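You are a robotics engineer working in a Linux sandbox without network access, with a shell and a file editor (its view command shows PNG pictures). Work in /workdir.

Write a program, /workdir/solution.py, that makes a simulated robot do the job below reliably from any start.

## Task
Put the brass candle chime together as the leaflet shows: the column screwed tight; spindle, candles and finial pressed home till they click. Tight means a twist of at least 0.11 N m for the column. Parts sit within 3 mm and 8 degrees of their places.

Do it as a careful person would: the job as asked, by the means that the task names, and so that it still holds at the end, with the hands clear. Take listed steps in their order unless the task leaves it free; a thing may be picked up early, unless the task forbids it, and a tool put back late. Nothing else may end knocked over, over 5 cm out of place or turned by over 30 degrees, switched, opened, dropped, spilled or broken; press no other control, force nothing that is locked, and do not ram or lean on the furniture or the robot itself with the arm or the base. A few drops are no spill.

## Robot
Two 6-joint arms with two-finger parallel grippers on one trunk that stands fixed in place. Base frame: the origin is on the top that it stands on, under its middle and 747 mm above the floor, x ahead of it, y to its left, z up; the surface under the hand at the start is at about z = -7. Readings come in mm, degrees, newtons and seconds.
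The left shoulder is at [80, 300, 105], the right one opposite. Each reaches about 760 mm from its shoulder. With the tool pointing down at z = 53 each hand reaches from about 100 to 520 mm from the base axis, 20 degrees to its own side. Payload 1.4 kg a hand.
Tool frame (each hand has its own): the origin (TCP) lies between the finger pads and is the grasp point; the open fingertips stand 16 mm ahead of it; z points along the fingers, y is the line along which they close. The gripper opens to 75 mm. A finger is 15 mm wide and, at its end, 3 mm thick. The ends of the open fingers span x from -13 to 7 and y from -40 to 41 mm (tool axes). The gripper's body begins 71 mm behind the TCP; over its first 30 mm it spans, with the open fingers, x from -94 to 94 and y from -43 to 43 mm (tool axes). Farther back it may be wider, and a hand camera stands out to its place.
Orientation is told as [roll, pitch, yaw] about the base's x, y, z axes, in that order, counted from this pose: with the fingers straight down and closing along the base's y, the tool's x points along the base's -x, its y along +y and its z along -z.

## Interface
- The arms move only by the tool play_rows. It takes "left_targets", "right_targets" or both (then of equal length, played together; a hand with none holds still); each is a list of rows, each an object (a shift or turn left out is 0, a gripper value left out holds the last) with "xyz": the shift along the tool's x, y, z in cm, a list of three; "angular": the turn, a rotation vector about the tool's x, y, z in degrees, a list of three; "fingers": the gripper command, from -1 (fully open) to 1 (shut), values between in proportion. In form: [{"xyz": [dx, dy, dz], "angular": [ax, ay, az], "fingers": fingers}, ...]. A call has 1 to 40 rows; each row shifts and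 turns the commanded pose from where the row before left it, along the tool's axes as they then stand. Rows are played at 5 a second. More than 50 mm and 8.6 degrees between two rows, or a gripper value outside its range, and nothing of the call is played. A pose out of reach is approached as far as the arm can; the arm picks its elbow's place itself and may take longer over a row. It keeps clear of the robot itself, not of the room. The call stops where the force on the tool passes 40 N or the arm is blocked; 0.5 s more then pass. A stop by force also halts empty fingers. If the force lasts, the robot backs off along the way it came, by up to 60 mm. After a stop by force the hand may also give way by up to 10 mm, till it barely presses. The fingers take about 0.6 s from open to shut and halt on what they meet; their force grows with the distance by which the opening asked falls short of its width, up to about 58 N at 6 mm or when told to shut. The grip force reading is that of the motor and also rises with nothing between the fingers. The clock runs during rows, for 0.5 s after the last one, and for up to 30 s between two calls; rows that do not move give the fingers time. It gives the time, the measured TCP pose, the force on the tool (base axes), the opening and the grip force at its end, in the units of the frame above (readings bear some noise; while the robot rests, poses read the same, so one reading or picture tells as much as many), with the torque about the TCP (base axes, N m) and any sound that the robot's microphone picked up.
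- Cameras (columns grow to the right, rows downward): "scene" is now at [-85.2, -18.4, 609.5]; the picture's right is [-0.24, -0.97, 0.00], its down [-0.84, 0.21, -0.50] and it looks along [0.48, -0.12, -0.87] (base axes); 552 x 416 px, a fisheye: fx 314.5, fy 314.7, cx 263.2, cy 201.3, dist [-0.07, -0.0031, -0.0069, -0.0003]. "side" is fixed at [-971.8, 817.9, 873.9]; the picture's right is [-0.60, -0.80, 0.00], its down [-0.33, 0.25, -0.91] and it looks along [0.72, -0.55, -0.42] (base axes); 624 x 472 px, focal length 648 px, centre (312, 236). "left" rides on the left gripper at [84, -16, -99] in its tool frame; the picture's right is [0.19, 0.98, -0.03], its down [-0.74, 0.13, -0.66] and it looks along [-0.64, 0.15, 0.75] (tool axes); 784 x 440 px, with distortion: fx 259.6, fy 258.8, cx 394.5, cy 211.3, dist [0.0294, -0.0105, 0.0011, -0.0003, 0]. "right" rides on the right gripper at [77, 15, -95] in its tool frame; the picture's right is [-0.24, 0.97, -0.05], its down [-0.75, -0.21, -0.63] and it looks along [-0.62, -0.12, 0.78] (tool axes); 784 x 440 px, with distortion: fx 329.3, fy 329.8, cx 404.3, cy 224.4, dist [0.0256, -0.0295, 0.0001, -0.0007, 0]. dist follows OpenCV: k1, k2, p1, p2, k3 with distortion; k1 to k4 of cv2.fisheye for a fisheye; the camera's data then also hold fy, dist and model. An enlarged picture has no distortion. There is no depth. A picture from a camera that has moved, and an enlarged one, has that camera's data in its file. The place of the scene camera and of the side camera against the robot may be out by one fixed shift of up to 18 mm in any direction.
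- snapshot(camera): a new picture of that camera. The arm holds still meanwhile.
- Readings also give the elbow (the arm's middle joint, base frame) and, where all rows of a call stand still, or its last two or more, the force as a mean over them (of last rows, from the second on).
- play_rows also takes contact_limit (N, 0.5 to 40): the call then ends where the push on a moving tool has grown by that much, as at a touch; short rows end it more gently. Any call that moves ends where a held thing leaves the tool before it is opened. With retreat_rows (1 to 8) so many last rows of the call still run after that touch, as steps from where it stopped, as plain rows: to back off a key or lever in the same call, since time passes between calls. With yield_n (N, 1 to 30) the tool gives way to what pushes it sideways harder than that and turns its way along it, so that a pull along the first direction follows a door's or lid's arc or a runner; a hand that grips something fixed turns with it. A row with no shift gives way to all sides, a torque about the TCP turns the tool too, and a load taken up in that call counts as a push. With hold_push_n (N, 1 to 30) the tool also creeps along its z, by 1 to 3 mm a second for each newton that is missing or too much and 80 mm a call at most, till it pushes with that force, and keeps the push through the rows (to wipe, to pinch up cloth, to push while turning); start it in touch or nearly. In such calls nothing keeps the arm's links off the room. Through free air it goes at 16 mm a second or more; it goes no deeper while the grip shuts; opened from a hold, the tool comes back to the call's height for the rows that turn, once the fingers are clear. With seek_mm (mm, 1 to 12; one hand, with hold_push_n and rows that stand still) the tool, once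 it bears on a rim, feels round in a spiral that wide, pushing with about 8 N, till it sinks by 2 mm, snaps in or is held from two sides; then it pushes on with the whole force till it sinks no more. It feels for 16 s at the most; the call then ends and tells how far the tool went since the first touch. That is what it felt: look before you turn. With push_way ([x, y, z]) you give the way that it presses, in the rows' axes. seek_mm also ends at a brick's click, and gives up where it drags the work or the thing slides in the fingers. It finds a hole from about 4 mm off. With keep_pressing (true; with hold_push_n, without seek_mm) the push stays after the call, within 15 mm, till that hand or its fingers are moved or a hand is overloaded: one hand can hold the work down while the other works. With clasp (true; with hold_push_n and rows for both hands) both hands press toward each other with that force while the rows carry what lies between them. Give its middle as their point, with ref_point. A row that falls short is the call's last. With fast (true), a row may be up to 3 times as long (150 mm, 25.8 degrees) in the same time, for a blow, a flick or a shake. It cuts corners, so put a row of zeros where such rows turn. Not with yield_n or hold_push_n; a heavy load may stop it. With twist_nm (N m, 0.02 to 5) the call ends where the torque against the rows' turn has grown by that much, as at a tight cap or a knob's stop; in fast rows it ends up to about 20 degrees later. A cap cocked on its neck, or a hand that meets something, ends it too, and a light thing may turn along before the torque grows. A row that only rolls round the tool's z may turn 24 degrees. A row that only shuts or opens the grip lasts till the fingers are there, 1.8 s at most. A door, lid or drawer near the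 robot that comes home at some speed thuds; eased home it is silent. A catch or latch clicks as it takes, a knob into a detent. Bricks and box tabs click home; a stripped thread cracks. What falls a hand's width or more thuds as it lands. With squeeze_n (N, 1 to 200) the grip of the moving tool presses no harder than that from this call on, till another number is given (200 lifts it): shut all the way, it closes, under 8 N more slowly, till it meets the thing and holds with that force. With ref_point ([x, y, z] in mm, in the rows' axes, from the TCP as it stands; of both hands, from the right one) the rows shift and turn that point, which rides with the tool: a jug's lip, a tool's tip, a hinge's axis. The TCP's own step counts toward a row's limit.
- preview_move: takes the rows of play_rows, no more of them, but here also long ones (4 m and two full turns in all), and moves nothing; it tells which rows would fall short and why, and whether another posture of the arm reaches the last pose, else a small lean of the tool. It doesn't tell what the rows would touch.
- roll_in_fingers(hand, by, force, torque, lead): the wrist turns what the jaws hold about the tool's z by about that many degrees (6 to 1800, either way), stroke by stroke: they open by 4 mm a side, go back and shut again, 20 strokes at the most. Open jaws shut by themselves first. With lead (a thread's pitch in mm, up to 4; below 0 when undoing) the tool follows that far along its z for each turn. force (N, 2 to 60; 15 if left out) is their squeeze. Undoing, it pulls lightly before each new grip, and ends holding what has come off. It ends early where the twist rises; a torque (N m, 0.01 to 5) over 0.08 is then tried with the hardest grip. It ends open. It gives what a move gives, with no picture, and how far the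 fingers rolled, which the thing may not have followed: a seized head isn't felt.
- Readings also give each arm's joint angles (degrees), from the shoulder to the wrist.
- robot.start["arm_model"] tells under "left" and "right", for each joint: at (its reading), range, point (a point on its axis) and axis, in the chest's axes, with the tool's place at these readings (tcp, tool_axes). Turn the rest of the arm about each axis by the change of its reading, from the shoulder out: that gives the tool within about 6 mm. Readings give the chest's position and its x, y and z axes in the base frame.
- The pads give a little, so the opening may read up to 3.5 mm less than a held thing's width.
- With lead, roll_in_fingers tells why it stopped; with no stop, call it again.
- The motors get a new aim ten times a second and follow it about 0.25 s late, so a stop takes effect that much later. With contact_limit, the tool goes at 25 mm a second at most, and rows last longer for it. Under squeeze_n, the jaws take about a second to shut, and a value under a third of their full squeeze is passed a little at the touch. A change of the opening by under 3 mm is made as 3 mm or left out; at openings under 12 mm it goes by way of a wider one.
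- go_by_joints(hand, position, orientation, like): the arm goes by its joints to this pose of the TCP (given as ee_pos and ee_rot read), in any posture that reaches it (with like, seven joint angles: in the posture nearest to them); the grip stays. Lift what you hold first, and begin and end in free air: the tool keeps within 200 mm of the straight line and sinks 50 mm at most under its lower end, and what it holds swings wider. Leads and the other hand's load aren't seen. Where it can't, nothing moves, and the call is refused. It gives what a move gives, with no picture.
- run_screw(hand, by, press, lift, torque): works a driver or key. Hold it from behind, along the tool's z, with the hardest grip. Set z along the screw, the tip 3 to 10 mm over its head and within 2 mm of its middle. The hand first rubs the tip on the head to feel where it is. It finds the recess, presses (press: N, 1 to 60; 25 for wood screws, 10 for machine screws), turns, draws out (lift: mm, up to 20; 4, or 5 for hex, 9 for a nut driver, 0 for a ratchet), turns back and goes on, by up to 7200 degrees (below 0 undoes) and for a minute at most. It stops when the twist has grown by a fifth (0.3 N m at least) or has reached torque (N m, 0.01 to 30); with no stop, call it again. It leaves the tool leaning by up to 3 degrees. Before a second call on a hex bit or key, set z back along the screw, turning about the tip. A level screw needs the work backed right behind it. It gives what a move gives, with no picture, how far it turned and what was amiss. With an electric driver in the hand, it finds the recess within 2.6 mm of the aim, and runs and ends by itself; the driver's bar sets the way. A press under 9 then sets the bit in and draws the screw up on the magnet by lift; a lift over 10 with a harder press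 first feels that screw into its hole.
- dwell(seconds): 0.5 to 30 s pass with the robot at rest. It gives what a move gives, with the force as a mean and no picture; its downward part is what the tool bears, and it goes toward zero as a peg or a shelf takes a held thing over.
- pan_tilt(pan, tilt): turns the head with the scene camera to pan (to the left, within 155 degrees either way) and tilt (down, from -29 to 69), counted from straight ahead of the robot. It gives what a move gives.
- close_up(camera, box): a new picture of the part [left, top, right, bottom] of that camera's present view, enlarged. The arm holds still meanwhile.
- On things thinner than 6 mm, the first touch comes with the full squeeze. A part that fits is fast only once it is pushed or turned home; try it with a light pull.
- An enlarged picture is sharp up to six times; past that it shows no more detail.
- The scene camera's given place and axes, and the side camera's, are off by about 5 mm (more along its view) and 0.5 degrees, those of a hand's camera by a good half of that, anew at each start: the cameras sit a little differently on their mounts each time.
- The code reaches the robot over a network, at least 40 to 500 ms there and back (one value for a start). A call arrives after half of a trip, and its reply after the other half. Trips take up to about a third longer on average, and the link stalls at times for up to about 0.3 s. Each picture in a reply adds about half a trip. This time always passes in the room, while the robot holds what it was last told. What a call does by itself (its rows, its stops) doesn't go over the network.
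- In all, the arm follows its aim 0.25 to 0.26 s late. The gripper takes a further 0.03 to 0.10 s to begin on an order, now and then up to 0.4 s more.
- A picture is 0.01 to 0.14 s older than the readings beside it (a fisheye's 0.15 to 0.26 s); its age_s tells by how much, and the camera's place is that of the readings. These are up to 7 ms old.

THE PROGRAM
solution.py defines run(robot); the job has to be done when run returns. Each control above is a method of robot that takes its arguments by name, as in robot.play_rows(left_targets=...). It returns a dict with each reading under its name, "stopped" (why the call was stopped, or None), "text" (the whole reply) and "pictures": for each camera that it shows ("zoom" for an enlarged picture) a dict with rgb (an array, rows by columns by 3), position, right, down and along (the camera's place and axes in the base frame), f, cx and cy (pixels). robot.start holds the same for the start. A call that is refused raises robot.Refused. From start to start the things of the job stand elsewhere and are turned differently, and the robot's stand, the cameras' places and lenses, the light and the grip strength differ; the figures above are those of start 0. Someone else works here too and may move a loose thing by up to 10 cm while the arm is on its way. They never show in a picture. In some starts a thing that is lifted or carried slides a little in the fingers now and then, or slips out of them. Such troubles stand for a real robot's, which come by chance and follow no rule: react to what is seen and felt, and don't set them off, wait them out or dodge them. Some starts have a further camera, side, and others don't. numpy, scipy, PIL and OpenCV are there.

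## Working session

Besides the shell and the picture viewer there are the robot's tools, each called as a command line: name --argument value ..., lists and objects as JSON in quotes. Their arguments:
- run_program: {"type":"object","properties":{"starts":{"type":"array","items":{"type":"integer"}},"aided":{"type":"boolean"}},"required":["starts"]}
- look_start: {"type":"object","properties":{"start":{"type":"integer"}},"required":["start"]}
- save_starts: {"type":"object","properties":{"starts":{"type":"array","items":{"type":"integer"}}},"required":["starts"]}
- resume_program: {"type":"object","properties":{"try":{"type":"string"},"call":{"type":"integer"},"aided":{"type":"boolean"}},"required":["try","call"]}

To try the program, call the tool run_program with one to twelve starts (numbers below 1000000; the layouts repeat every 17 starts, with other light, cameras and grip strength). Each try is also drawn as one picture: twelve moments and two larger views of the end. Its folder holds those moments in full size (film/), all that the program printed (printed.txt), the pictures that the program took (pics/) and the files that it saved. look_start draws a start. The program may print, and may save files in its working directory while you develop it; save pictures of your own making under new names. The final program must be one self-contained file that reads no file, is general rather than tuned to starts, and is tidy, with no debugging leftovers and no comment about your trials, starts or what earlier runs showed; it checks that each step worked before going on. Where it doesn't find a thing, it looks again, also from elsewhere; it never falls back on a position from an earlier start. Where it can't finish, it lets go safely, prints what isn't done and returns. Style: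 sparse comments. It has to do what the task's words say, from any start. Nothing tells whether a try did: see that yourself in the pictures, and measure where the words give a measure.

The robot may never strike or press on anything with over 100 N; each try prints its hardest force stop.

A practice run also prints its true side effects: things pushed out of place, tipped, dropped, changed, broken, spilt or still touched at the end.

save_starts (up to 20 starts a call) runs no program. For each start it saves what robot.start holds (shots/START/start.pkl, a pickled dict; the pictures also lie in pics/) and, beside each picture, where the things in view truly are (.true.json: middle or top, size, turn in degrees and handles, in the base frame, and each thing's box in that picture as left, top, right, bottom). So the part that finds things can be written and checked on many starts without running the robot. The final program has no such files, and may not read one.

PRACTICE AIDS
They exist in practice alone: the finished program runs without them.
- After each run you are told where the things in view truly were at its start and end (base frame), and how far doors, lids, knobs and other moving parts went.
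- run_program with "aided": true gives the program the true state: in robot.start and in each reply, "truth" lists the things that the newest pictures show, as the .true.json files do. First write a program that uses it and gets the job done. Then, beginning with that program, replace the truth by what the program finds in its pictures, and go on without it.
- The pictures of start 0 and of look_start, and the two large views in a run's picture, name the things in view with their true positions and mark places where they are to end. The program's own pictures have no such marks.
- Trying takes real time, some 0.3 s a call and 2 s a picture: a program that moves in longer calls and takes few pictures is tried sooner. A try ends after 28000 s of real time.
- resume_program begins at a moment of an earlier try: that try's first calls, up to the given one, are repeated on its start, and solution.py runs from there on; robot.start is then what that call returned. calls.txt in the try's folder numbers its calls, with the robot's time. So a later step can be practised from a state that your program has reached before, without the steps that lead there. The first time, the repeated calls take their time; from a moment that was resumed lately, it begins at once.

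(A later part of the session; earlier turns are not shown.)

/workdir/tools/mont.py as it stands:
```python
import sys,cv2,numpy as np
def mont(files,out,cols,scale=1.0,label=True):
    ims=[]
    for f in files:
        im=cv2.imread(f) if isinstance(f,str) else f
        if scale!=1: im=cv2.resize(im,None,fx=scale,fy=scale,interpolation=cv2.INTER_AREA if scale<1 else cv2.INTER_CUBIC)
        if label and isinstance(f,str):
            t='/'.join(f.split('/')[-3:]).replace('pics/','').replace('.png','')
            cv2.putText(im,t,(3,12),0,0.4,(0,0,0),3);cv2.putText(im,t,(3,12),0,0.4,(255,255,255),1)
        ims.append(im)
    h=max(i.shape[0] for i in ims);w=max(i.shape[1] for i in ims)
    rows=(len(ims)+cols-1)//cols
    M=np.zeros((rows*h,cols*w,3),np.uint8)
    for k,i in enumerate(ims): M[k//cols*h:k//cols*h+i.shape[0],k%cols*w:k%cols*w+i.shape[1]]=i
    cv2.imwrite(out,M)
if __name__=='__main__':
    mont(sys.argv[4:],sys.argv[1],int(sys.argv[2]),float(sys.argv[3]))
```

run_program --starts '[34,35,42]'

```text
start 34: the program ran to its end; ended at 2180 s after 1236 calls; force stops 1, the hardest at 74 N; side effects: none; picture: runs/041_start34/film.png
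truly, at the start (base frame, mm): chime base middle [267.0, -133.0, 43.0], turned 76.0 degrees; boat carousel middle [148.0, -434.0, 33.0], turned -176.0 degrees; fan wheel middle [325.0, -442.0, 13.0], turned -73.0 degrees; bell middle [357.0, 238.0, 8.0], turned 14.0 degrees; bell middle [339.0, 19.0, 16.0], turned -107.0 degrees; column middle [105.0, -534.0, 5.0], turned -136.0 degrees; spindle middle [359.0, -294.0, 58.0], turned -84.0 degrees; finial middle [276.0, -251.0, 9.0], turned 92.0 degrees; chime candle middle [192.0, 123.0, 43.0], turned 101.0 degrees; chime candle middle [249.0, 136.0, 43.0], turned -118.0 degrees; chime candle middle [177.0, 47.0, 43.0], turned 120.0 degrees; chime candle middle [243.0, 28.0, 43.0], turned -95.0 degrees; brass parts board middle [293.0, -381.0, 5.0], turned -84.0 degrees; leaflet middle [529.0, -116.0, 125.0], turned -84.0 degrees; candle board middle [248.0, 91.0, 5.0], turned -91.0 degrees; yellow napkin middle [251.0, 529.0, 8.0], its own corners [[134.0, 572.0, -3.0], [172.0, 485.0, -7.0], [310.0, 434.0, -4.0], [282.0, 587.0, -3.0]], 33% lying open
truly, at the end (base frame, mm): chime base middle [174.0, -137.0, 43.0], turned 75.0 degrees; boat carousel middle [174.0, -137.0, 108.0], turned -111.0 degrees; fan wheel middle [174.0, -137.0, 160.0], turned 7.0 degrees; bell middle [188.0, -86.0, 79.0], turned -175.0 degrees; bell middle [159.0, -190.0, 79.0], turned -57.0 degrees; column middle [174.0, -137.0, 47.0], turned -43.0 degrees; spindle middle [174.0, -137.0, 129.0], turned -24.0 degrees; finial middle [174.0, -137.0, 192.0], turned -160.0 degrees; chime candle middle [228.0, -107.0, 47.0], turned 31.0 degrees; chime candle middle [120.0, -168.0, 47.0], turned -167.0 degrees; chime candle middle [205.0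, -191.0, 47.0], turned -68.0 degrees; chime candle middle [143.0, -83.0, 47.0], turned -10.0 degrees; orange t-shirt middle [184.0, -787.0, 28.0], its own corners (two of the hem, then the upper outer ends) [[139.0, -794.0, -4.0], [180.0, -800.0, -6.0], [232.0, -858.0, -6.0], [161.0, -686.0, -6.0]], the middle of its top edge [237.0, -771.0, -1.0], 20% lying open; yellow napkin middle [251.0, 529.0, 8.0], its own corners [[134.0, 572.0, -3.0], [172.0, 485.0, -7.0], [310.0, 434.0, -4.0], [282.0, 587.0, -3.0]], 33% lying open; brass parts board middle [293.0, -381.0, 5.0], turned -84.0 degrees
Setback: the right camera could not be tied to the base
Setback: the right arm stopped in row 15 (right hand): the held thing left the tool; the commanded pose is now the measured one
Setback: the right arm stopped in row 7 (right hand): the held thing left the tool; the commanded pose is now the measured one
Setback: the finial was not seen at its place
Setback: the finial is not home yet
Setback: the left arm stopped in row 8 (left hand): the arm was blocked; the commanded pose is now the measured one
Setback: the left arm stopped in row 8 (left hand): the arm was blocked; the commanded pose is now the measured one
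Setback: the finial is not home yet
Setback: the left arm stopped in row 8 (left hand): the arm was blocked; the commanded pose is now the measured one
Setback: the finial is not home yet
Setback: the finial is not home yet
Setback: the left arm stopped in row 1 (left hand): the force on the tool passed its limit at 74 N (the readings are from after the stop); the commanded pose is now the measured one
Setback: the left arm stopped in row 8 (left hand): the arm was blocked; the commanded pose is now the measured one
Setback: the finial is not home yet
Setback: the finial is not home yet
Setback: the left arm stopped in row 8 (left hand): the arm was blocked; the commanded pose is now the measured one
Setback: the finial is not home yet
Setback: the left arm stopped in row 8 (left hand): the arm was blocked; the commanded pose is now the measured one
Setback: the finial is not home yet
The fan wheel was not seen in its place at the end.
Not fitted: finial

start 35: the program ran to its end; ended at 1524 s after 783 calls; force stops 0; side effects: none; picture: runs/041_start35/film.png
truly, at the start (base frame, mm): chime base middle [361.0, -18.0, 46.0], turned -86.0 degrees; boat carousel middle [267.0, -390.0, 41.0], turned -135.0 degrees; fan wheel middle [432.0, -341.0, 16.0], turned 146.0 degrees; bell middle [426.0, 124.0, 11.0], turned -119.0 degrees; bell middle [201.0, 75.0, 11.0], turned -108.0 degrees; column middle [398.0, -125.0, 8.0], turned 120.0 degrees; spindle middle [445.0, -197.0, 61.0], turned -78.0 degrees; finial middle [216.0, -188.0, 5.0], turned -85.0 degrees; chime candle middle [195.0, 251.0, 46.0], turned 95.0 degrees; chime candle middle [288.0, 236.0, 46.0], turned 76.0 degrees; chime candle middle [212.0, 151.0, 46.0], turned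 57.0 degrees; chime candle middle [282.0, 146.0, 46.0], turned 57.0 degrees; brass parts board middle [388.0, -291.0, 8.0], turned -78.0 degrees; candle board middle [285.0, 191.0, 8.0], turned -94.0 degrees; leaflet middle [593.0, 34.0, 128.0], turned -78.0 degrees; yellow napkin middle [187.0, 595.0, 11.0], its own corners [[64.0, 616.0, 0.0], [117.0, 538.0, -4.0], [261.0, 511.0, -2.0], [207.0, 658.0, 0.0]], 33% lying open
truly, at the end (base frame, mm): chime base middle [360.0, -18.0, 46.0], turned -86.0 degrees; boat carousel middle [360.0, -18.0, 111.0], turned -153.0 degrees; fan wheel middle [359.0, -18.0, 163.0], turned -146.0 degrees; bell middle [356.0, 35.0, 82.0], turned -132.0 degrees; bell middle [363.0, -72.0, 82.0], turned 2.0 degrees; column middle [360.0, -18.0, 50.0], turned -81.0 degrees; spindle middle [360.0, -18.0, 132.0], turned 170.0 degrees; finial middle [360.0, -18.0, 195.0], turned 74.0 degrees; chime candle middle [313.0, 23.0, 50.0], turned -90.0 degrees; chime candle middle [319.0, -65.0, 50.0], turned -44.0 degrees; chime candle middle [401.0, 28.0, 50.0], turned -72.0 degrees; chime candle middle [407.0, -60.0, 50.0], turned 159.0 degrees; yellow napkin middle [187.0, 595.0, 11.0], its own corners [[64.0, 616.0, 0.0], [117.0, 538.0, -4.0], [261.0, 511.0, -2.0], [207.0, 658.0, 0.0]], 33% lying open; orange t-shirt middle [353.0, -713.0, 31.0], its own corners (two of the hem, then the upper outer ends) [[310.0, -727.0, -2.0], [351.0, -726.0, -3.0], [413.0, -774.0, -3.0], [312.0, -617.0, -3.0]], the middle of its top edge [402.0, -688.0, 2.0], 20% lying open
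Setback: the left arm stopped in row 4 (left hand): the held thing left the tool; the commanded pose is now the measured one
The chime is put together.

start 42: the program ran to its end; ended at 1554 s after 792 calls; force stops 0; side effects: none; picture: runs/041_start42/film.png
truly, at the start (base frame, mm): chime base middle [312.0, -86.0, 47.0], turned -9.0 degrees; boat carousel middle [250.0, -390.0, 45.0], turned 146.0 degrees; fan wheel middle [406.0, -424.0, 17.0], turned 121.0 degrees; bell middle [461.0, 162.0, 20.0], turned -170.0 degrees; bell middle [405.0, 50.0, 20.0], turned -104.0 degrees; column middle [302.0, -238.0, 13.0], turned -139.0 degrees; spindle middle [399.0, -289.0, 62.0], turned -85.0 degrees; finial middle [255.0, -285.0, 15.0], turned -120.0 degrees; chime candle middle [317.0, 184.0, 48.0], turned -156.0 degrees; chime candle middle [352.0, 189.0, 48.0], turned -49.0 degrees; chime candle middle [273.0, 102.0, 48.0], turned -13.0 degrees; chime candle middle [342.0, 86.0, 48.0], turned -76.0 degrees; brass parts board middle [333.0, -374.0, 9.0], turned -84.0 degrees; candle board middle [352.0, 130.0, 9.0], turned -103.0 degrees; leaflet middle [601.0, -135.0, 130.0], turned -91.0 degrees; yellow napkin middle [347.0, 528.0, 13.0], its own corners [[232.0, 576.0, 1.0], [266.0, 488.0, -2.0], [401.0, 431.0, 0.0], [380.0, 585.0, 1.0]], 33% lying open
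truly, at the end (base frame, mm): chime base middle [307.0, -86.0, 47.0], turned -11.0 degrees; boat carousel middle [307.0, -86.0, 112.0], turned 122.0 degrees; fan wheel middle [307.0, -86.0, 164.0], turned -167.0 degrees; bell middle [254.0, -76.0, 83.0], turned 141.0 degrees; bell middle [360.0, -96.0, 83.0], turned -102.0 degrees; column middle [307.0, -86.0, 52.0], turned 42.0 degrees; spindle middle [307.0, -86.0, 133.0], turned 96.0 degrees; finial middle [307.0, -86.0, 197.0], turned -108.0 degrees; chime candle middle [255.0, -121.0, 52.0], turned 137.0 degrees; chime candle middle [342.0, -138.0, 52.0], turned -1.0 degrees; chime candle middle [359.0, -51.0, 52.0], turned -156.0 degrees; chime candle middle [272.0, -35.0, 52.0], turned -85.0 degrees; orange t-shirt middle [225.0, -784.0, 32.0], its own corners (two of the hem, then the upper outer ends) [[179.0, -789.0, 0.0], [220.0, -796.0, -2.0], [270.0, -856.0, -2.0], [206.0, -682.0, -2.0]], the middle of its top edge [278.0, -770.0, 4.0], 20% lying open; yellow napkin middle [347.0, 528.0, 13.0], its own corners [[232.0, 576.0, 1.0], [266.0, 488.0, -2.0], [401.0, 431.0, 0.0], [380.0, 585.0, 1.0]], 33% lying open; brass parts board middle [333.0, -374.0, 9.0], turned -84.0 degrees
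Setback: the left arm stopped in row 5 (left hand): the held thing left the tool; the commanded pose is now the measured one
Setback: the base is not where it was
The chime is put together.
```

```bash
cd /workdir && cp solution.py v/fallback_041.py; ls runs/041_start34; head -5 runs/041_start34/calls.txt | cut -c1-300; grep -n -i "snap\|click\|thud\|stopped\|blocked\|force" runs/041_start34/calls.txt | cut -c1-260 | head -50
```

```text
calls.txt
film
film.png
pics
printed.txt
solution.py
1 1.6 s pan_tilt
2 1.8 s snapshot
3 7.5 s play_rows
4 13.4 s play_rows
5 13.6 s close_up
2:2 1.8 s snapshot
```

View /workdir/runs/041_start34/film.png

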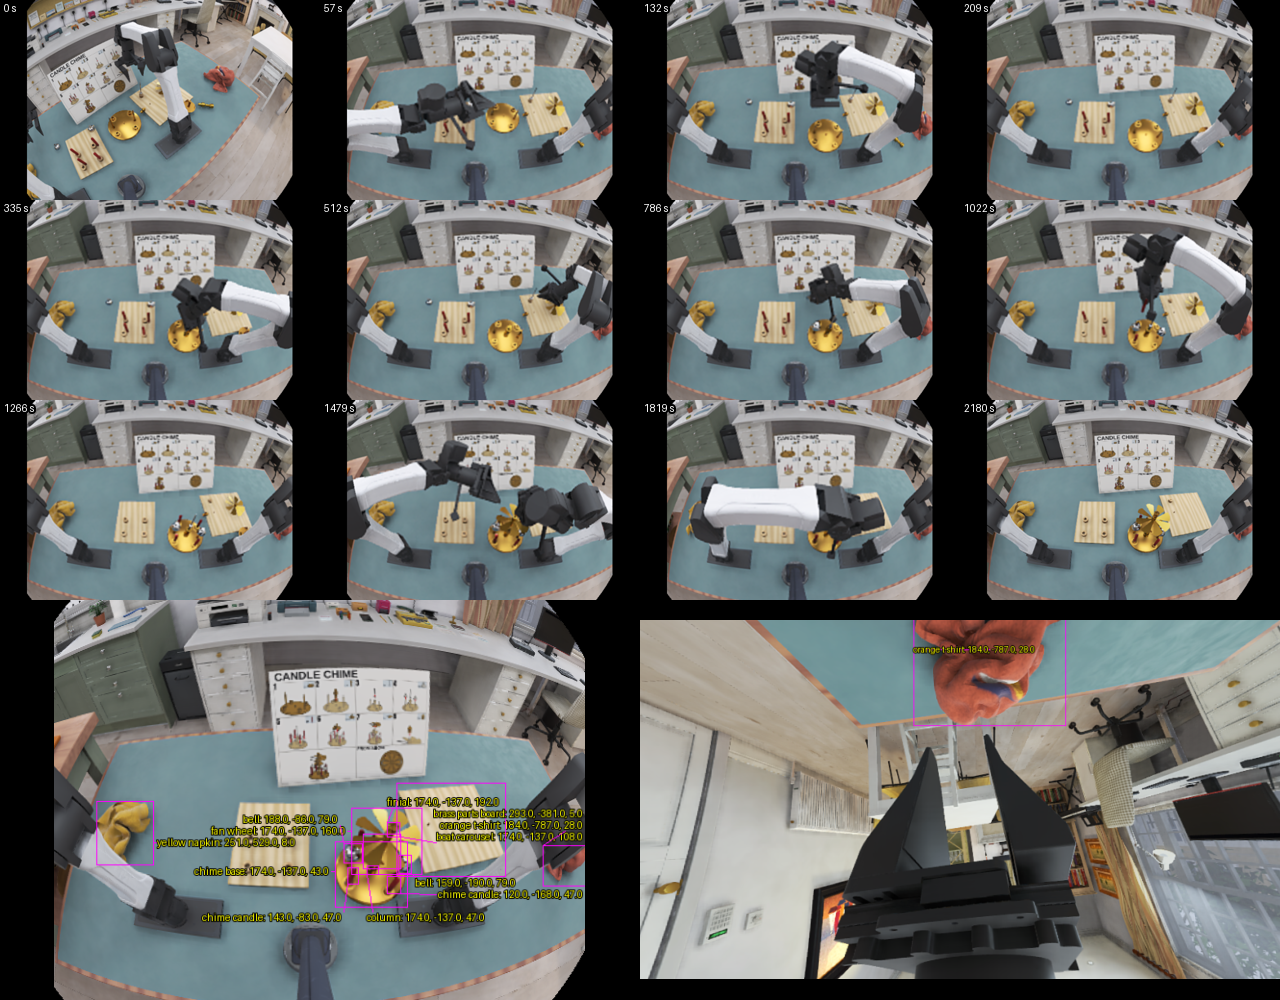

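```bash
cd /workdir && grep -n go_by runs/041_start34/calls.txt; awk '$1>=770 {printf "%s:%s%s ", $1, substr($4,1,1), ($4=="play_rows"? sprintf("%.1f",$2-p):""); } {p=$2}' runs/041_start34/calls.txt | fold -w 220; ls runs/041_start34/pics | tail -3; cat runs/041_start34/pics/$(ls runs/041_start34/pics | grep json | tail -1)
```

```text
386:386 682.9 s go_by_joints
714:714 1286.1 s go_by_joints
898:898 1601.2 s go_by_joints
924:924 1641.2 s go_by_joints
974:974 1719.6 s go_by_joints
1052:1052 1843.0 s go_by_joints
1082:1082 1889.6 s go_by_joints
1157:1157 2026.1 s go_by_joints
1207:1207 2122.9 s go_by_joints
770:p2.0 771:p1.1 772:c 773:p1.5 774:p2.0 775:c 776:p4.9 777:c 778:p1.8 779:p6.5 780:c 781:c 782:c 783:c 784:p3.6 785:p3.0 786:c 787:c 788:c 789:p2.6 790:p2.7 791:p2.3 792:p2.1 793:p1.0 794:p1.3 795:p2.5 796:c 797:c 798:
c 799:p7.1 800:p6.3 801:c 802:c 803:c 804:c 805:p2.9 806:p4.5 807:c 808:c 809:p3.9 810:c 811:p2.0 812:p1.1 813:c 814:p1.8 815:p2.1 816:c 817:p5.5 818:c 819:p2.0 820:p6.1 821:c 822:c 823:c 824:c 825:p3.7 826:p3.1 827:p3.0
 828:c 829:c 830:p2.7 831:p1.2 832:p2.3 833:p2.3 834:p2.2 835:p2.1 836:p1.1 837:p1.2 838:p2.5 839:c 840:c 841:p8.3 842:p1.3 843:p3.9 844:c 845:c 846:p3.9 847:p3.0 848:c 849:p1.8 850:p1.3 851:p1.0 852:c 853:p1.2 854:p1.3 
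855:p1.1 856:c 857:p1.4 858:p1.1 859:p2.3 860:p2.3 861:p2.3 862:p2.2 863:p2.3 864:p2.3 865:p2.3 866:p2.0 867:p1.1 868:p1.3 869:p2.4 870:c 871:c 872:p1.5 873:p2.3 874:c 875:c 876:p3.7 877:p3.1 878:c 879:p2.0 880:p1.0 881:
p1.1 882:c 883:p1.2 884:c 885:p1.5 886:p1.0 887:p2.3 888:p2.3 889:p2.3 890:p2.2 891:p2.3 892:p2.3 893:p2.7 894:p1.1 895:p1.3 896:p2.5 897:p1.3 898:g 899:p3.1 900:c 901:c 902:p3.5 903:c 904:p1.8 905:p1.1 906:p1.0 907:c 90
8:p1.2 909:p1.1 910:c 911:p1.4 912:p1.0 913:p2.3 914:p2.3 915:p2.3 916:p2.4 917:p2.2 918:p2.3 919:p2.8 920:p1.1 921:p1.2 922:p2.5 923:p1.3 924:g 925:p4.1 926:c 927:c 928:p3.8 929:c 930:p1.8 931:p1.2 932:p1.1 933:c 934:p1
.2 935:p1.1 936:p1.1 937:c 938:p1.4 939:p1.1 940:p2.3 941:p2.3 942:p2.3 943:p2.2 944:p2.3 945:p2.3 946:p2.3 947:p2.1 948:p1.0 949:p1.3 950:p2.5 951:c 952:c 953:p1.5 954:p3.5 955:c 956:c 957:p3.8 958:c 959:p2.0 960:p1.1 9
61:c 962:p1.4 963:p1.1 964:p2.3 965:p2.2 966:p2.3 967:p2.3 968:p2.3 969:p2.7 970:p1.1 971:p1.3 972:p2.4 973:p1.3 974:g 975:p3.5 976:c 977:c 978:p3.8 979:c 980:p2.1 981:p1.2 982:p1.0 983:c 984:p1.2 985:c 986:p1.4 987:p1.0
 988:p2.3 989:p2.3 990:p2.3 991:p2.2 992:p2.3 993:p2.3 994:p2.3 995:p2.1 996:p1.1 997:p1.3 998:p2.4 999:c 1000:c 1001:p1.5 1002:p5.7 1003:c 1004:c 1005:p3.9 1006:c 1007:p2.0 1008:p1.1 1009:c 1010:p1.5 1011:p1.2 1012:p2.3
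 1013:p2.3 1014:p2.3 1015:p2.2 1016:p2.3 1017:p2.4 1018:p2.2 1019:p2.1 1020:p1.0 1021:p1.3 1022:p2.5 1023:c 1024:c 1025:p1.5 1026:p6.6 1027:c 1028:c 1029:p3.8 1030:c 1031:p2.0 1032:c 1033:p1.2 1034:p1.1 1035:p1.0 1036:c 
1037:p1.2 1038:c 1039:p1.4 1040:p1.1 1041:p2.3 1042:p2.2 1043:p2.3 1044:p2.3 1045:p2.2 1046:p2.3 1047:p0.9 1048:p1.0 1049:p0.9 1050:p2.5 1051:p1.3 1052:g 1053:p5.7 1054:c 1055:c 1056:p3.7 1057:c 1058:p1.9 1059:p1.1 1060:
p1.1 1061:c 1062:p1.2 1063:p1.0 1064:p1.1 1065:c 1066:p1.2 1067:p1.3 1068:c 1069:p1.4 1070:p1.1 1071:p2.3 1072:p2.3 1073:p2.5 1074:p2.2 1075:p2.3 1076:p2.3 1077:p2.7 1078:p1.1 1079:p1.3 1080:p2.4 1081:p1.4 1082:g 1083:p3
.3 1084:c 1085:c 1086:p3.9 1087:c 1088:p1.8 1089:p1.1 1090:c 1091:p1.2 1092:c 1093:p1.4 1094:p1.1 1095:p2.3 1096:p2.2 1097:p2.3 1098:p2.3 1099:p2.3 1100:p2.2 1101:p2.3 1102:p2.1 1103:p1.1 1104:p1.2 1105:p2.5 1106:c 1107:
c 1108:p7.3 1109:p1.1 1110:p6.7 1111:c 1112:c 1113:p3.7 1114:p3.1 1115:c 1116:p2.1 1117:p1.0 1118:p1.1 1119:c 1120:p1.4 1121:p1.1 1122:p2.2 1123:p2.3 1124:p2.3 1125:p2.3 1126:p2.3 1127:p2.2 1128:p2.3 1129:p2.1 1130:p1.0 
1131:p1.3 1132:p2.5 1133:c 1134:c 1135:p7.5 1136:p1.0 1137:p6.6 1138:c 1139:c 1140:p3.8 1141:c 1142:p1.8 1143:p1.1 1144:p1.1 1145:c 1146:p1.4 1147:p1.1 1148:p2.2 1149:p2.3 1150:p2.3 1151:p2.2 1152:p2.3 1153:p2.8 1154:p1.
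1 1155:p1.2 1156:p2.5 1157:g 1158:p6.5 1159:p1.2 1160:p6.0 1161:c 1162:c 1163:p3.6 1164:p3.1 1165:c 1166:p2.0 1167:c 1168:p1.2 1169:c 1170:p1.4 1171:p1.1 1172:p2.2 1173:p2.3 1174:p2.3 1175:p2.3 1176:p2.2 1177:p2.3 1178:p
2.3 1179:p2.2 1180:p1.0 1181:p1.3 1182:p2.5 1183:c 1184:c 1185:p6.7 1186:p1.0 1187:p7.3 1188:c 1189:c 1190:p3.8 1191:c 1192:p2.0 1193:p1.1 1194:c 1195:p1.4 1196:p1.1 1197:p2.3 1198:p2.3 1199:p2.2 1200:p2.4 1201:p2.2 1202
:p2.8 1203:p1.1 1204:p1.3 1205:p2.4 1206:p1.4 1207:g 1208:p7.1 1209:c 1210:c 1211:p3.8 1212:c 1213:p2.0 1214:p1.1 1215:c 1216:p1.1 1217:p1.1 1218:c 1219:p1.4 1220:p1.0 1221:p2.3 1222:p2.3 1223:p2.3 1224:p2.3 1225:p2.2 12
26:p2.3 1227:p2.2 1228:p2.1 1229:p1.1 1230:p1.3 1231:p2.5 1232:c 1233:c 1234:p9.0 1235:p5.2 1236:c 992_zoom.png
996_zoom.json
996_zoom.png
{"position": [250.9, -13.4, 184.1], "right": [0.8303, -0.4968, -0.2523], "down": [0.2391, -0.0913, 0.9667], "along": [-0.5033, -0.8631, 0.0429], "f": 1058.1, "cx": 451.7, "cy": 212.2, "age_s": 0.042}
```

```bash
cd /workdir && for d in runs/034* runs/038* runs/039*; do echo -n "$(basename $d): "; grep "pushed\|seated" $d/log.txt | awk '$2=="pushed"{f=$3; l=$0} $2=="seated"{ if (f>2) {sub(/.*\] \[/,"[",l); sub(/ true.*/,"",l); gsub(/ +/," ",l); printf "%s%s ", f, l}}'; echo; done; python3 tools/mont.py /tmp/m.png 3 0.5 runs/041_start34/pics/{1027,1028,1030,1032,1036,1038,839,840,829}_zoom.png
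```

```text
034_start18: 20[ 0.5 0.9 19.4] 
034_start21: 16[-0.1 -0.4 16.7] 16[ 0.4 0. 13.5] 16[-1. 0. 14.1] 16[ 1. 0.5 14.6] 16[-0.5 -1.1 16.2] 
034_start25: 16[-1.3 0.8 16. ] 16[-0.4 -0.8 14.7] 16[ 0. -0.4 14.4] 16[-0.7 0.6 13. ] 16[-1.3 0.1 13.8] 16[-0.5 0.6 14.7] 
034_start30: 16[-0.3 0.6 17.3] 16[-0.2 -1.7 16.8] 16[ 0.4 0.9 15. ] 16[-0.2 0.8 15.9] 16[-0.5 0.5 15.8] 16[-0.7 -0.7 15.6] 
034_start33: 16[-0.2 -0.4 15.4] 16[ 0.3 1.2 15.5] 16[ 1.1 -2. 13.6] 16[ 0.3 0.9 13.6] 16[ 0.5 -0.1 13.2] 16[ 0.2 0.9 17. ] 
038_start12: 16[-0.5 0.3 14. ] 16[ 0.1 -0.4 14.6] 16[-0.6 0.6 13. ] 16[ 1.9 0.5 17.2] 16[ 0.3 -0.2 14.1] 16[-0.2 0.1 16.2] 
038_start14: 16[ 0. 0.9 16.1] 16[ 0.5 -0.8 14.6] 16[ 0.7 -1.8 15.5] 16[-0.1 -0.4 12.8] 16[ 2.3 1. 15.1] 
038_start16: 16[ 1.4 -0.2 16.6] 16[ 0.6 -1.7 13. ] 16[-0.7 -0.2 14.2] 16[-0.9 0.9 14.8] 16[ 2.2 0.1 17.3] 16[ 0.2 -0.7 16.2] 
038_start3: 16[-0.1 0.4 14.8] 16[ 0.6 -1. 13.4] 16[ 0.6 -1.3 16.2] 16[-0.7 0.1 17.3] 16[-0.5 0.8 14.9] 20[ 2.3 1.1 18.6] 
038_start4: 16[-0.3 0. 16.2] 16[-0.5 0.9 15.2] 16[ 0.3 -0.2 16.1] 16[ 0.3 -1.1 13.5] 16[-0.1 -1.2 16.6] 16[ 0.5 -0.5 16.6] 
038_start6: 16[ 0.5 -0.2 16.3] 16[ 0.7 -0.4 16. ] 16[-0.5 -0.7 14.7] 16[-0.4 0.9 16.1] 16[-2.1 0.5 15. ] 16[-0.1 0. 15.4] 
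039_start10: 16[-0.4 -0.1 14.4] 
039_start11: 16[-1. -0.2 15.7] 16[ 0.2 0.2 15.3] 16[-0.3 1.1 14.6] 16[-0.4 0.6 14.2] 16[ 0.7 0.5 12.8] 16[ 0.9 0.4 16.3] 
039_start14: 16[-0.1 0. 15.7] 16[-0.1 -0.7 17.1] 16[-0.2 0.2 16.4] 16[-0.7 1.3 14.2] 16[ 0.2 1.2 14. ] 16[ 0.4 1.7 14.9] 
039_start5: 16[-0.2 0.3 16. ] 16[-0.6 0.4 16.1] 16[ 0.9 -0.8 15.5] 16[-0.6 -0.5 14.3] 
039_start7: 16[-0.6 0.3 15.3] 16[ 0.2 -0.3 16.6] 16[ 0.7 -0.4 13.6] 16[-0.8 -2.1 12.9] 
039_start9: 12[ 1.6 -1. 10.5] 16[-2.1 0.1 12.9] 16[ 0.8 0.6 16.4] 16[ 1.4 0.5 16.4] 16[-0.8 -0.5 14.9] 12[ 1.4 0.1 12.2] [ WARN:0@0.010] global loadsave.cpp:275 findDecoder imread_('runs/041_start34/pics/1027_zoom.png'): can't open/read file: check file path/integrity
Traceback (most recent call last):
  File "/workdir/tools/mont.py", line 17, in <module>
    mont(sys.argv[4:],sys.argv[1],int(sys.argv[2]),float(sys.argv[3]))
    ~~~~^^^^^^^^^^^^^^^^^^^^^^^^^^^^^^^^^^^^^^^^^^^^^^^^^^^^^^^^^^^^^^
  File "/workdir/tools/mont.py", line 6, in mont
    if scale!=1: im=cv2.resize(im,None,fx=scale,fy=scale,interpolation=cv2.INTER_AREA if scale<1 else cv2.INTER_CUBIC)
                    ~~~~~~~~~~^^^^^^^^^^^^^^^^^^^^^^^^^^^^^^^^^^^^^^^^^^^^^^^^^^^^^^^^^^^^^^^^^^^^^^^^^^^^^^^^^^^^^^^^
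cv2.error: OpenCV(4.12.0) /io/opencv/modules/imgproc/src/resize.cpp:4208: error: (-215:Assertion failed) !ssize.empty() in function 'resize'
```

View /tmp/m.png

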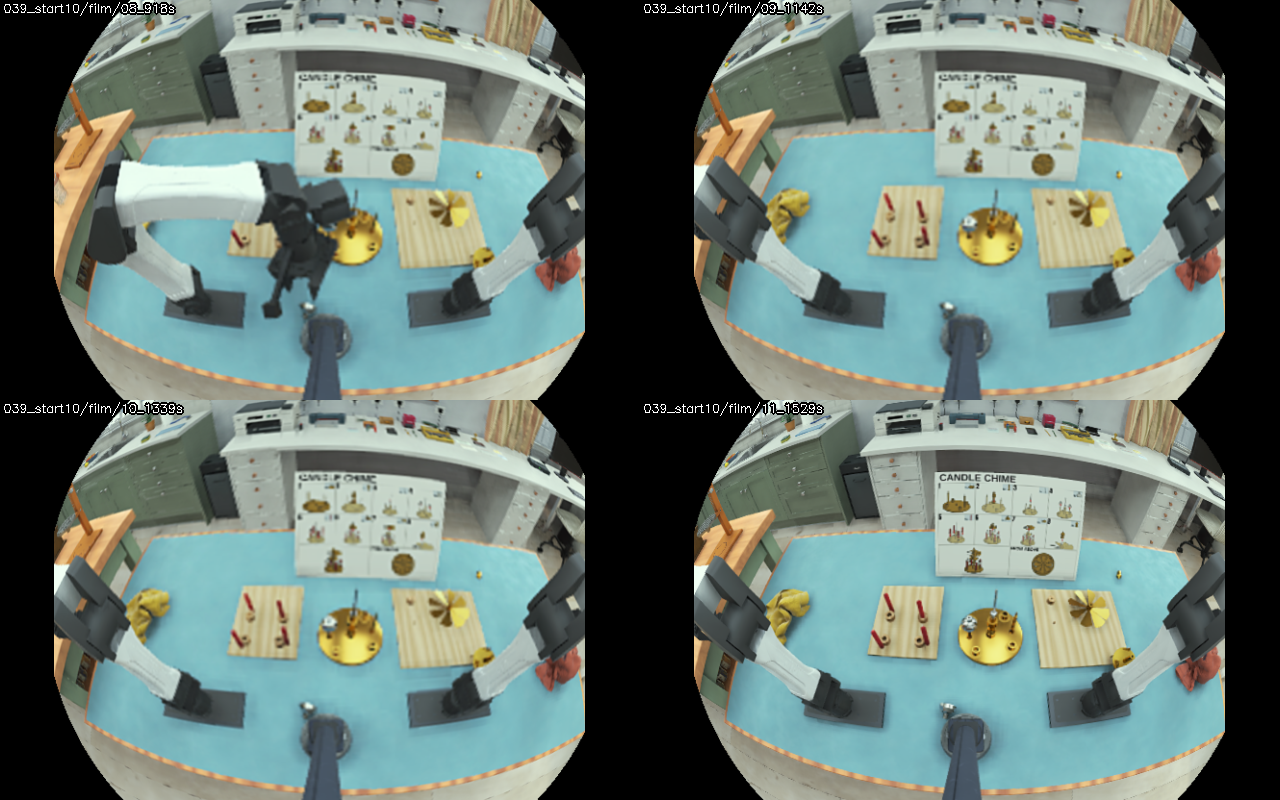

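```bash
cd /workdir && ls runs/041_start34/pics | grep png | sed 's/_zoom.png//' | sort -n | tail -130 | tr '\n' ' '; cd runs/041_start34/pics; python3 /workdir/tools/mont.py /tmp/m.png 3 0.45 $(ls *.png | sort -n | awk -F_ '($1>=821 && $1<=849) || ($1>=1029 && $1<=1038)' | head -15)
```

```text
810 811 812 815 816 817 818 821 822 824 827 830 832 836 837 838 839 842 843 844 852 853 854 857 858 859 860 863 864 866 869 872 874 877 878 879 880 885 886 896 897 901 902 905 909 913 928 929 932 933 936 940 942 958 959 961 965 968 985 986 988 992 996 1010 1011 1014 1015 1017 1020 1035 1036 1039 1043 1045 1059 1060 1063 1064 1066 1069 1083 1084 1087 1088 1090 1092 1096 1099 1115 1116 1118 1122 1126 1129 1145 1146 1148 1151 1153 1168 1169 1173 1174 1177 1181 1195 1196 1200 1201 1203 1207 1224 1225 1228 1230 1232 1246 1247 1251 1252 1254 1257 1273 1274 1276 1279 1282 1296 1297 1300 
```

View /tmp/m.png

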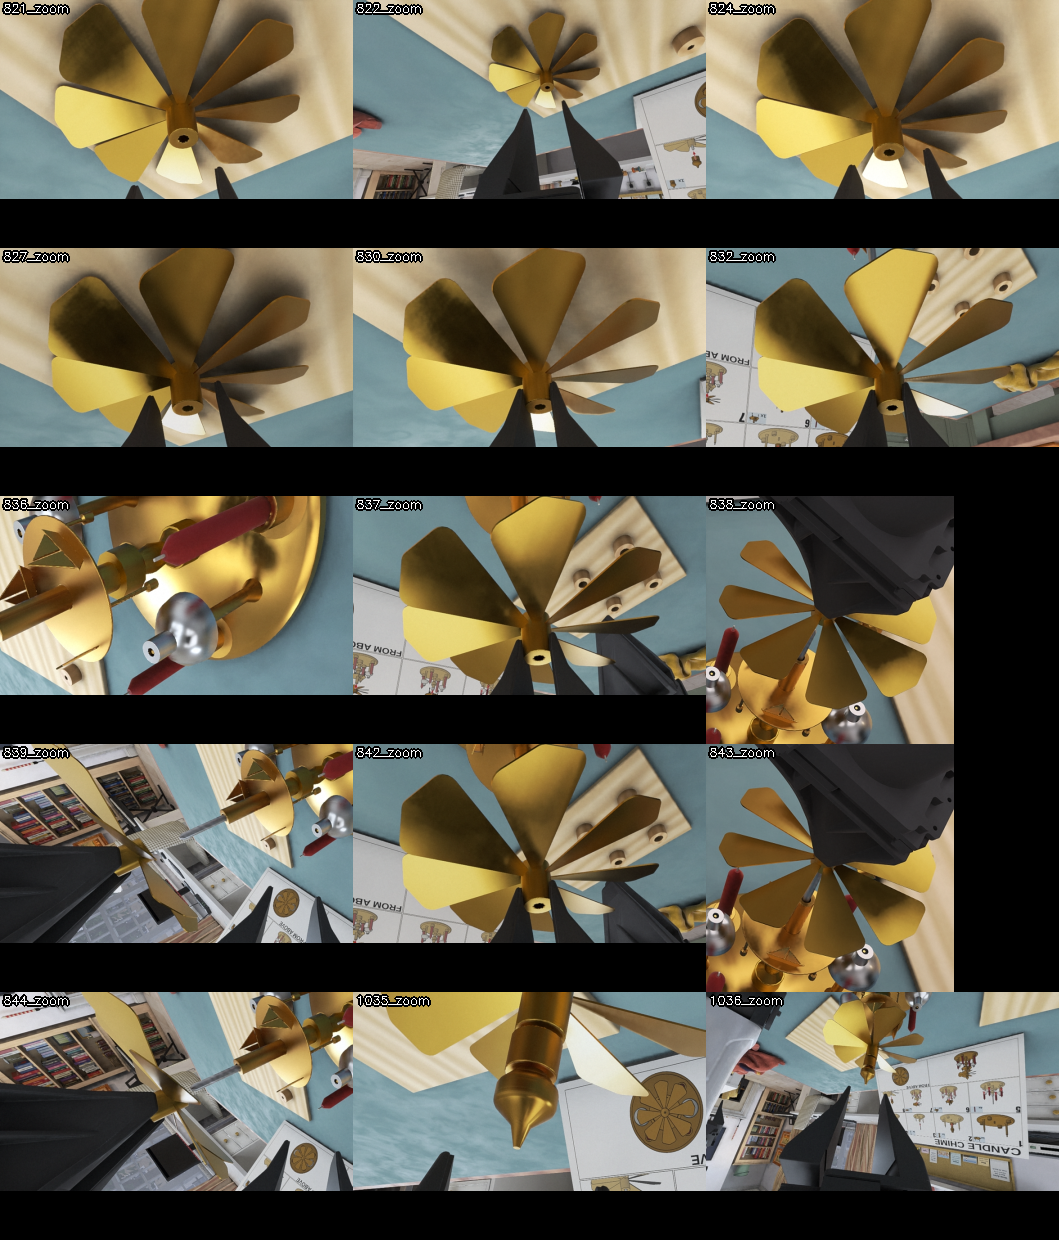

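```bash
cd /workdir/runs/041_start34/pics; python3 /workdir/tools/mont.py /tmp/m.png 3 0.5 {885,886,896,897,901,902,1096,1099,1115}_zoom.png; cat > /workdir/solution.py <<'EOF'
def run(robot):
    print(robot.start['text'][:1500])
EOF
```

```text
(no output)
```

View /tmp/m.png

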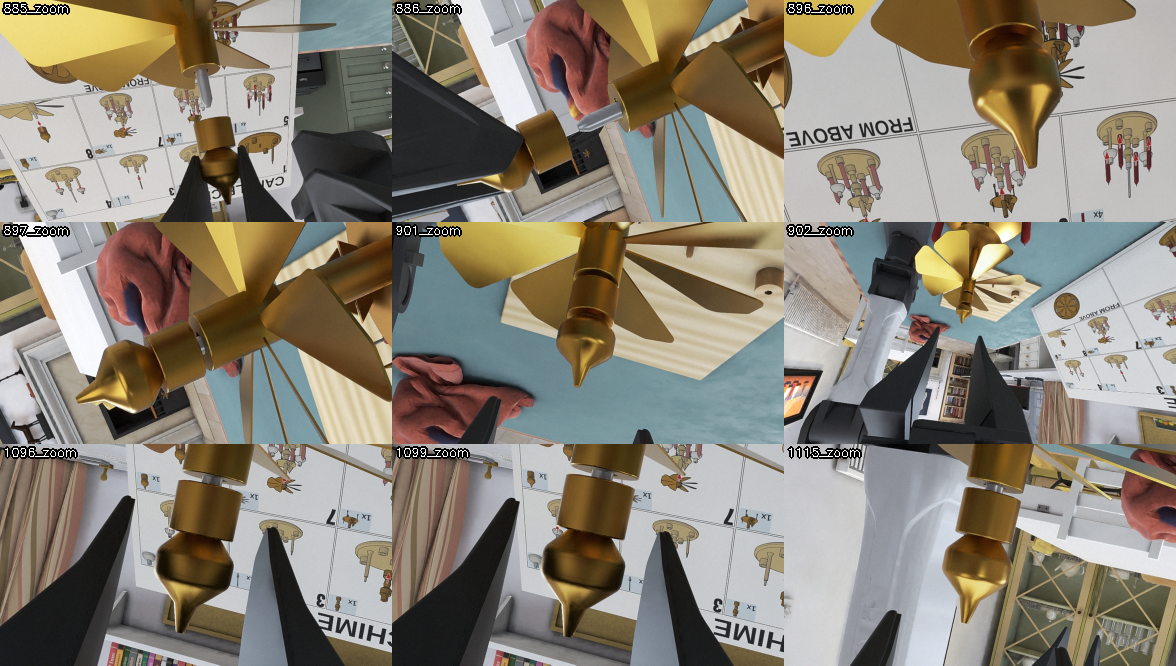

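resume_program --try "041_start34" --call 1046

```text
start 34: the program ran to its end; ended at 1836 s after 0 calls; force stops 0; side effects: chimes finial is still touched; picture: runs/042_start34/film.png
truly, at the start (base frame, mm): chime base middle [267.0, -133.0, 43.0], turned 76.0 degrees; boat carousel middle [148.0, -434.0, 33.0], turned -176.0 degrees; fan wheel middle [325.0, -442.0, 13.0], turned -73.0 degrees; bell middle [357.0, 238.0, 8.0], turned 14.0 degrees; bell middle [339.0, 19.0, 16.0], turned -107.0 degrees; column middle [105.0, -534.0, 5.0], turned -136.0 degrees; spindle middle [359.0, -294.0, 58.0], turned -84.0 degrees; finial middle [276.0, -251.0, 9.0], turned 92.0 degrees; chime candle middle [192.0, 123.0, 43.0], turned 101.0 degrees; chime candle middle [249.0, 136.0, 43.0], turned -118.0 degrees; chime candle middle [177.0, 47.0, 43.0], turned 120.0 degrees; chime candle middle [243.0, 28.0, 43.0], turned -95.0 degrees; brass parts board middle [293.0, -381.0, 5.0], turned -84.0 degrees; leaflet middle [529.0, -116.0, 125.0], turned -84.0 degrees; candle board middle [248.0, 91.0, 5.0], turned -91.0 degrees; yellow napkin middle [251.0, 529.0, 8.0], its own corners [[134.0, 572.0, -3.0], [172.0, 485.0, -7.0], [310.0, 434.0, -4.0], [282.0, 587.0, -3.0]], 33% lying open
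truly, at the end (base frame, mm): chime base middle [173.0, -137.0, 43.0], turned 75.0 degrees; boat carousel middle [174.0, -137.0, 108.0], turned -112.0 degrees; fan wheel middle [174.0, -137.0, 160.0], turned -5.0 degrees; bell middle [187.0, -85.0, 79.0], turned -175.0 degrees; bell middle [159.0, -190.0, 79.0], turned -57.0 degrees; column middle [173.0, -137.0, 47.0], turned -43.0 degrees; spindle middle [173.0, -137.0, 129.0], turned -24.0 degrees; finial middle [174.0, -137.0, 192.0], turned -156.0 degrees; chime candle middle [227.0, -106.0, 47.0], turned 31.0 degrees; chime candle middle [119.0, -168.0, 47.0], turned -167.0 degrees; chime candle middle [204.0, -191.0, 47.0], turned -68.0 degrees; chime candle middle [142.0, -83.0, 47.0], turned -10.0 degrees; orange t-shirt middle [184.0, -787.0, 28.0], its own corners (two of the hem, then the upper outer ends) [[139.0, -794.0, -4.0], [180.0, -800.0, -6.0], [232.0, -858.0, -6.0], [161.0, -686.0, -6.0]], the middle of its top edge [237.0, -771.0, -1.0], 20% lying open; candle board middle [248.0, 91.0, 5.0], turned -91.0 degrees; brass parts board middle [293.0, -381.0, 5.0], turned -84.0 degrees; leaflet middle [530.0, -116.0, 125.0], turned -84.0 degrees
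time_s: 1835.5
left_ee_pos: [179.4, -119.4, 181.8]
left_ee_rot: [6.4, -48.6, -28.0]
left_contact_force: [-0.7, -1.0, 26.1]
left_mean force: [0.26, -0.33, 25.77]
left_moment: [-0.07, -0.26, 0.01]
left_grip_width: 17.6
left_finger_force: 58.8
left_joint angles: [86.1, 20.5, 0.0, 74.4, 60.7, 133.8, 51.1]
left_elbow: [68.2, 188.0, 351.8]
right_ee_pos: [106.3, -638.9, 266.7]
right_ee_rot: [-2.1, -35.7, -81.0]
right_contact_force: [1.3, 0.0, 0.2]
right_mean force: [0.07, -0.18, -0.25]
right_moment: [0.01, 0.01, -0.01]
right_grip_width: 33.2
right_finger_force: 0.0
right_joint angles: [-81.3, -1.1, 0.0, 76.8, 68.6, 91.9, -0.2]
right_elbow: [61.7, -314.9, 368.9]
left joints allow a turn about the tool's z of: [140.0, -60.0]
chest position: [0.0, 0.2, 105.0]
chest axes: [[1.0, 0.0, 0.0002], [0.0, 1.0, -0.0001], [-0.0002, 0.0001, 1.0]]
head pan, tilt: [0.0, 55.0]
stops so far: 3
```

resume_program --try "041_start34" --call 1047

```text
start 34: the program ran to its end; ended at 1836 s after 0 calls; force stops 0; side effects: chimes finial is still touched; picture: runs/043_start34/film.png
truly, at the start (base frame, mm): chime base middle [267.0, -133.0, 43.0], turned 76.0 degrees; boat carousel middle [148.0, -434.0, 33.0], turned -176.0 degrees; fan wheel middle [325.0, -442.0, 13.0], turned -73.0 degrees; bell middle [357.0, 238.0, 8.0], turned 14.0 degrees; bell middle [339.0, 19.0, 16.0], turned -107.0 degrees; column middle [105.0, -534.0, 5.0], turned -136.0 degrees; spindle middle [359.0, -294.0, 58.0], turned -84.0 degrees; finial middle [276.0, -251.0, 9.0], turned 92.0 degrees; chime candle middle [192.0, 123.0, 43.0], turned 101.0 degrees; chime candle middle [249.0, 136.0, 43.0], turned -118.0 degrees; chime candle middle [177.0, 47.0, 43.0], turned 120.0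 degrees; chime candle middle [243.0, 28.0, 43.0], turned -95.0 degrees; brass parts board middle [293.0, -381.0, 5.0], turned -84.0 degrees; leaflet middle [529.0, -116.0, 125.0], turned -84.0 degrees; candle board middle [248.0, 91.0, 5.0], turned -91.0 degrees; yellow napkin middle [251.0, 529.0, 8.0], its own corners [[134.0, 572.0, -3.0], [172.0, 485.0, -7.0], [310.0, 434.0, -4.0], [282.0, 587.0, -3.0]], 33% lying open
truly, at the end (base frame, mm): chime base middle [173.0, -137.0, 43.0], turned 75.0 degrees; boat carousel middle [174.0, -137.0, 108.0], turned -112.0 degrees; fan wheel middle [174.0, -137.0, 160.0], turned -5.0 degrees; bell middle [187.0, -85.0, 79.0], turned -175.0 degrees; column middle [173.0, -137.0, 47.0], turned -43.0 degrees; spindle middle [173.0, -137.0, 129.0], turned -24.0 degrees; finial middle [174.0, -137.0, 192.0], turned -156.0 degrees; chime candle middle [227.0, -106.0, 47.0], turned 31.0 degrees; chime candle middle [119.0, -168.0, 47.0], turned -167.0 degrees; chime candle middle [204.0, -191.0, 47.0], turned -68.0 degrees; chime candle middle [142.0, -83.0, 47.0], turned -10.0 degrees; orange t-shirt middle [184.0, -787.0, 28.0], its own corners (two of the hem, then the upper outer ends) [[139.0, -794.0, -4.0], [180.0, -800.0, -6.0], [232.0, -858.0, -6.0], [161.0, -686.0, -6.0]], the middle of its top edge [237.0, -771.0, -1.0], 20% lying open; candle board middle [248.0, 91.0, 5.0], turned -91.0 degrees; brass parts board middle [293.0, -381.0, 5.0], turned -84.0 degrees; leaflet middle [530.0, -116.0, 125.0], turned -84.0 degrees
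time_s: 1836.4
left_ee_pos: [179.3, -119.4, 181.7]
left_ee_rot: [6.4, -48.6, -28.0]
left_contact_force: [-0.9, -1.0, 27.1]
left_moment: [-0.02, -0.2, 0.03]
left_grip_width: 17.6
left_finger_force: 57.5
left_joint angles: [86.1, 20.5, 0.0, 74.4, 60.7, 133.8, 51.1]
left_elbow: [68.0, 187.8, 352.3]
left hand out of reach, approached as far as the arm can: row 1 (row 1: the arm would meet the robot's body; short by 3.0 mm and 1.0 degrees)
right_ee_pos: [106.4, -639.1, 266.5]
right_ee_rot: [-2.1, -35.7, -81.0]
right_contact_force: [-0.3, -0.5, 0.4]
right_moment: [0.05, 0.01, 0.0]
right_grip_width: 33.2
right_finger_force: 0.0
right_joint angles: [-81.3, -1.1, 0.0, 76.8, 68.6, 91.9, -0.2]
right_elbow: [61.9, -315.2, 369.1]
left joints allow a turn about the tool's z of: [140.0, -60.0]
chest position: [0.0, 0.2, 105.0]
chest axes: [[1.0, 0.0, 0.0002], [0.0, 1.0, -0.0001], [-0.0002, 0.0001, 1.0]]
head pan, tilt: [0.0, 55.0]
stops so far: 3
```

```bash
cd /workdir; cp v/fallback_041.py solution.py
```

```text
(no output)
```

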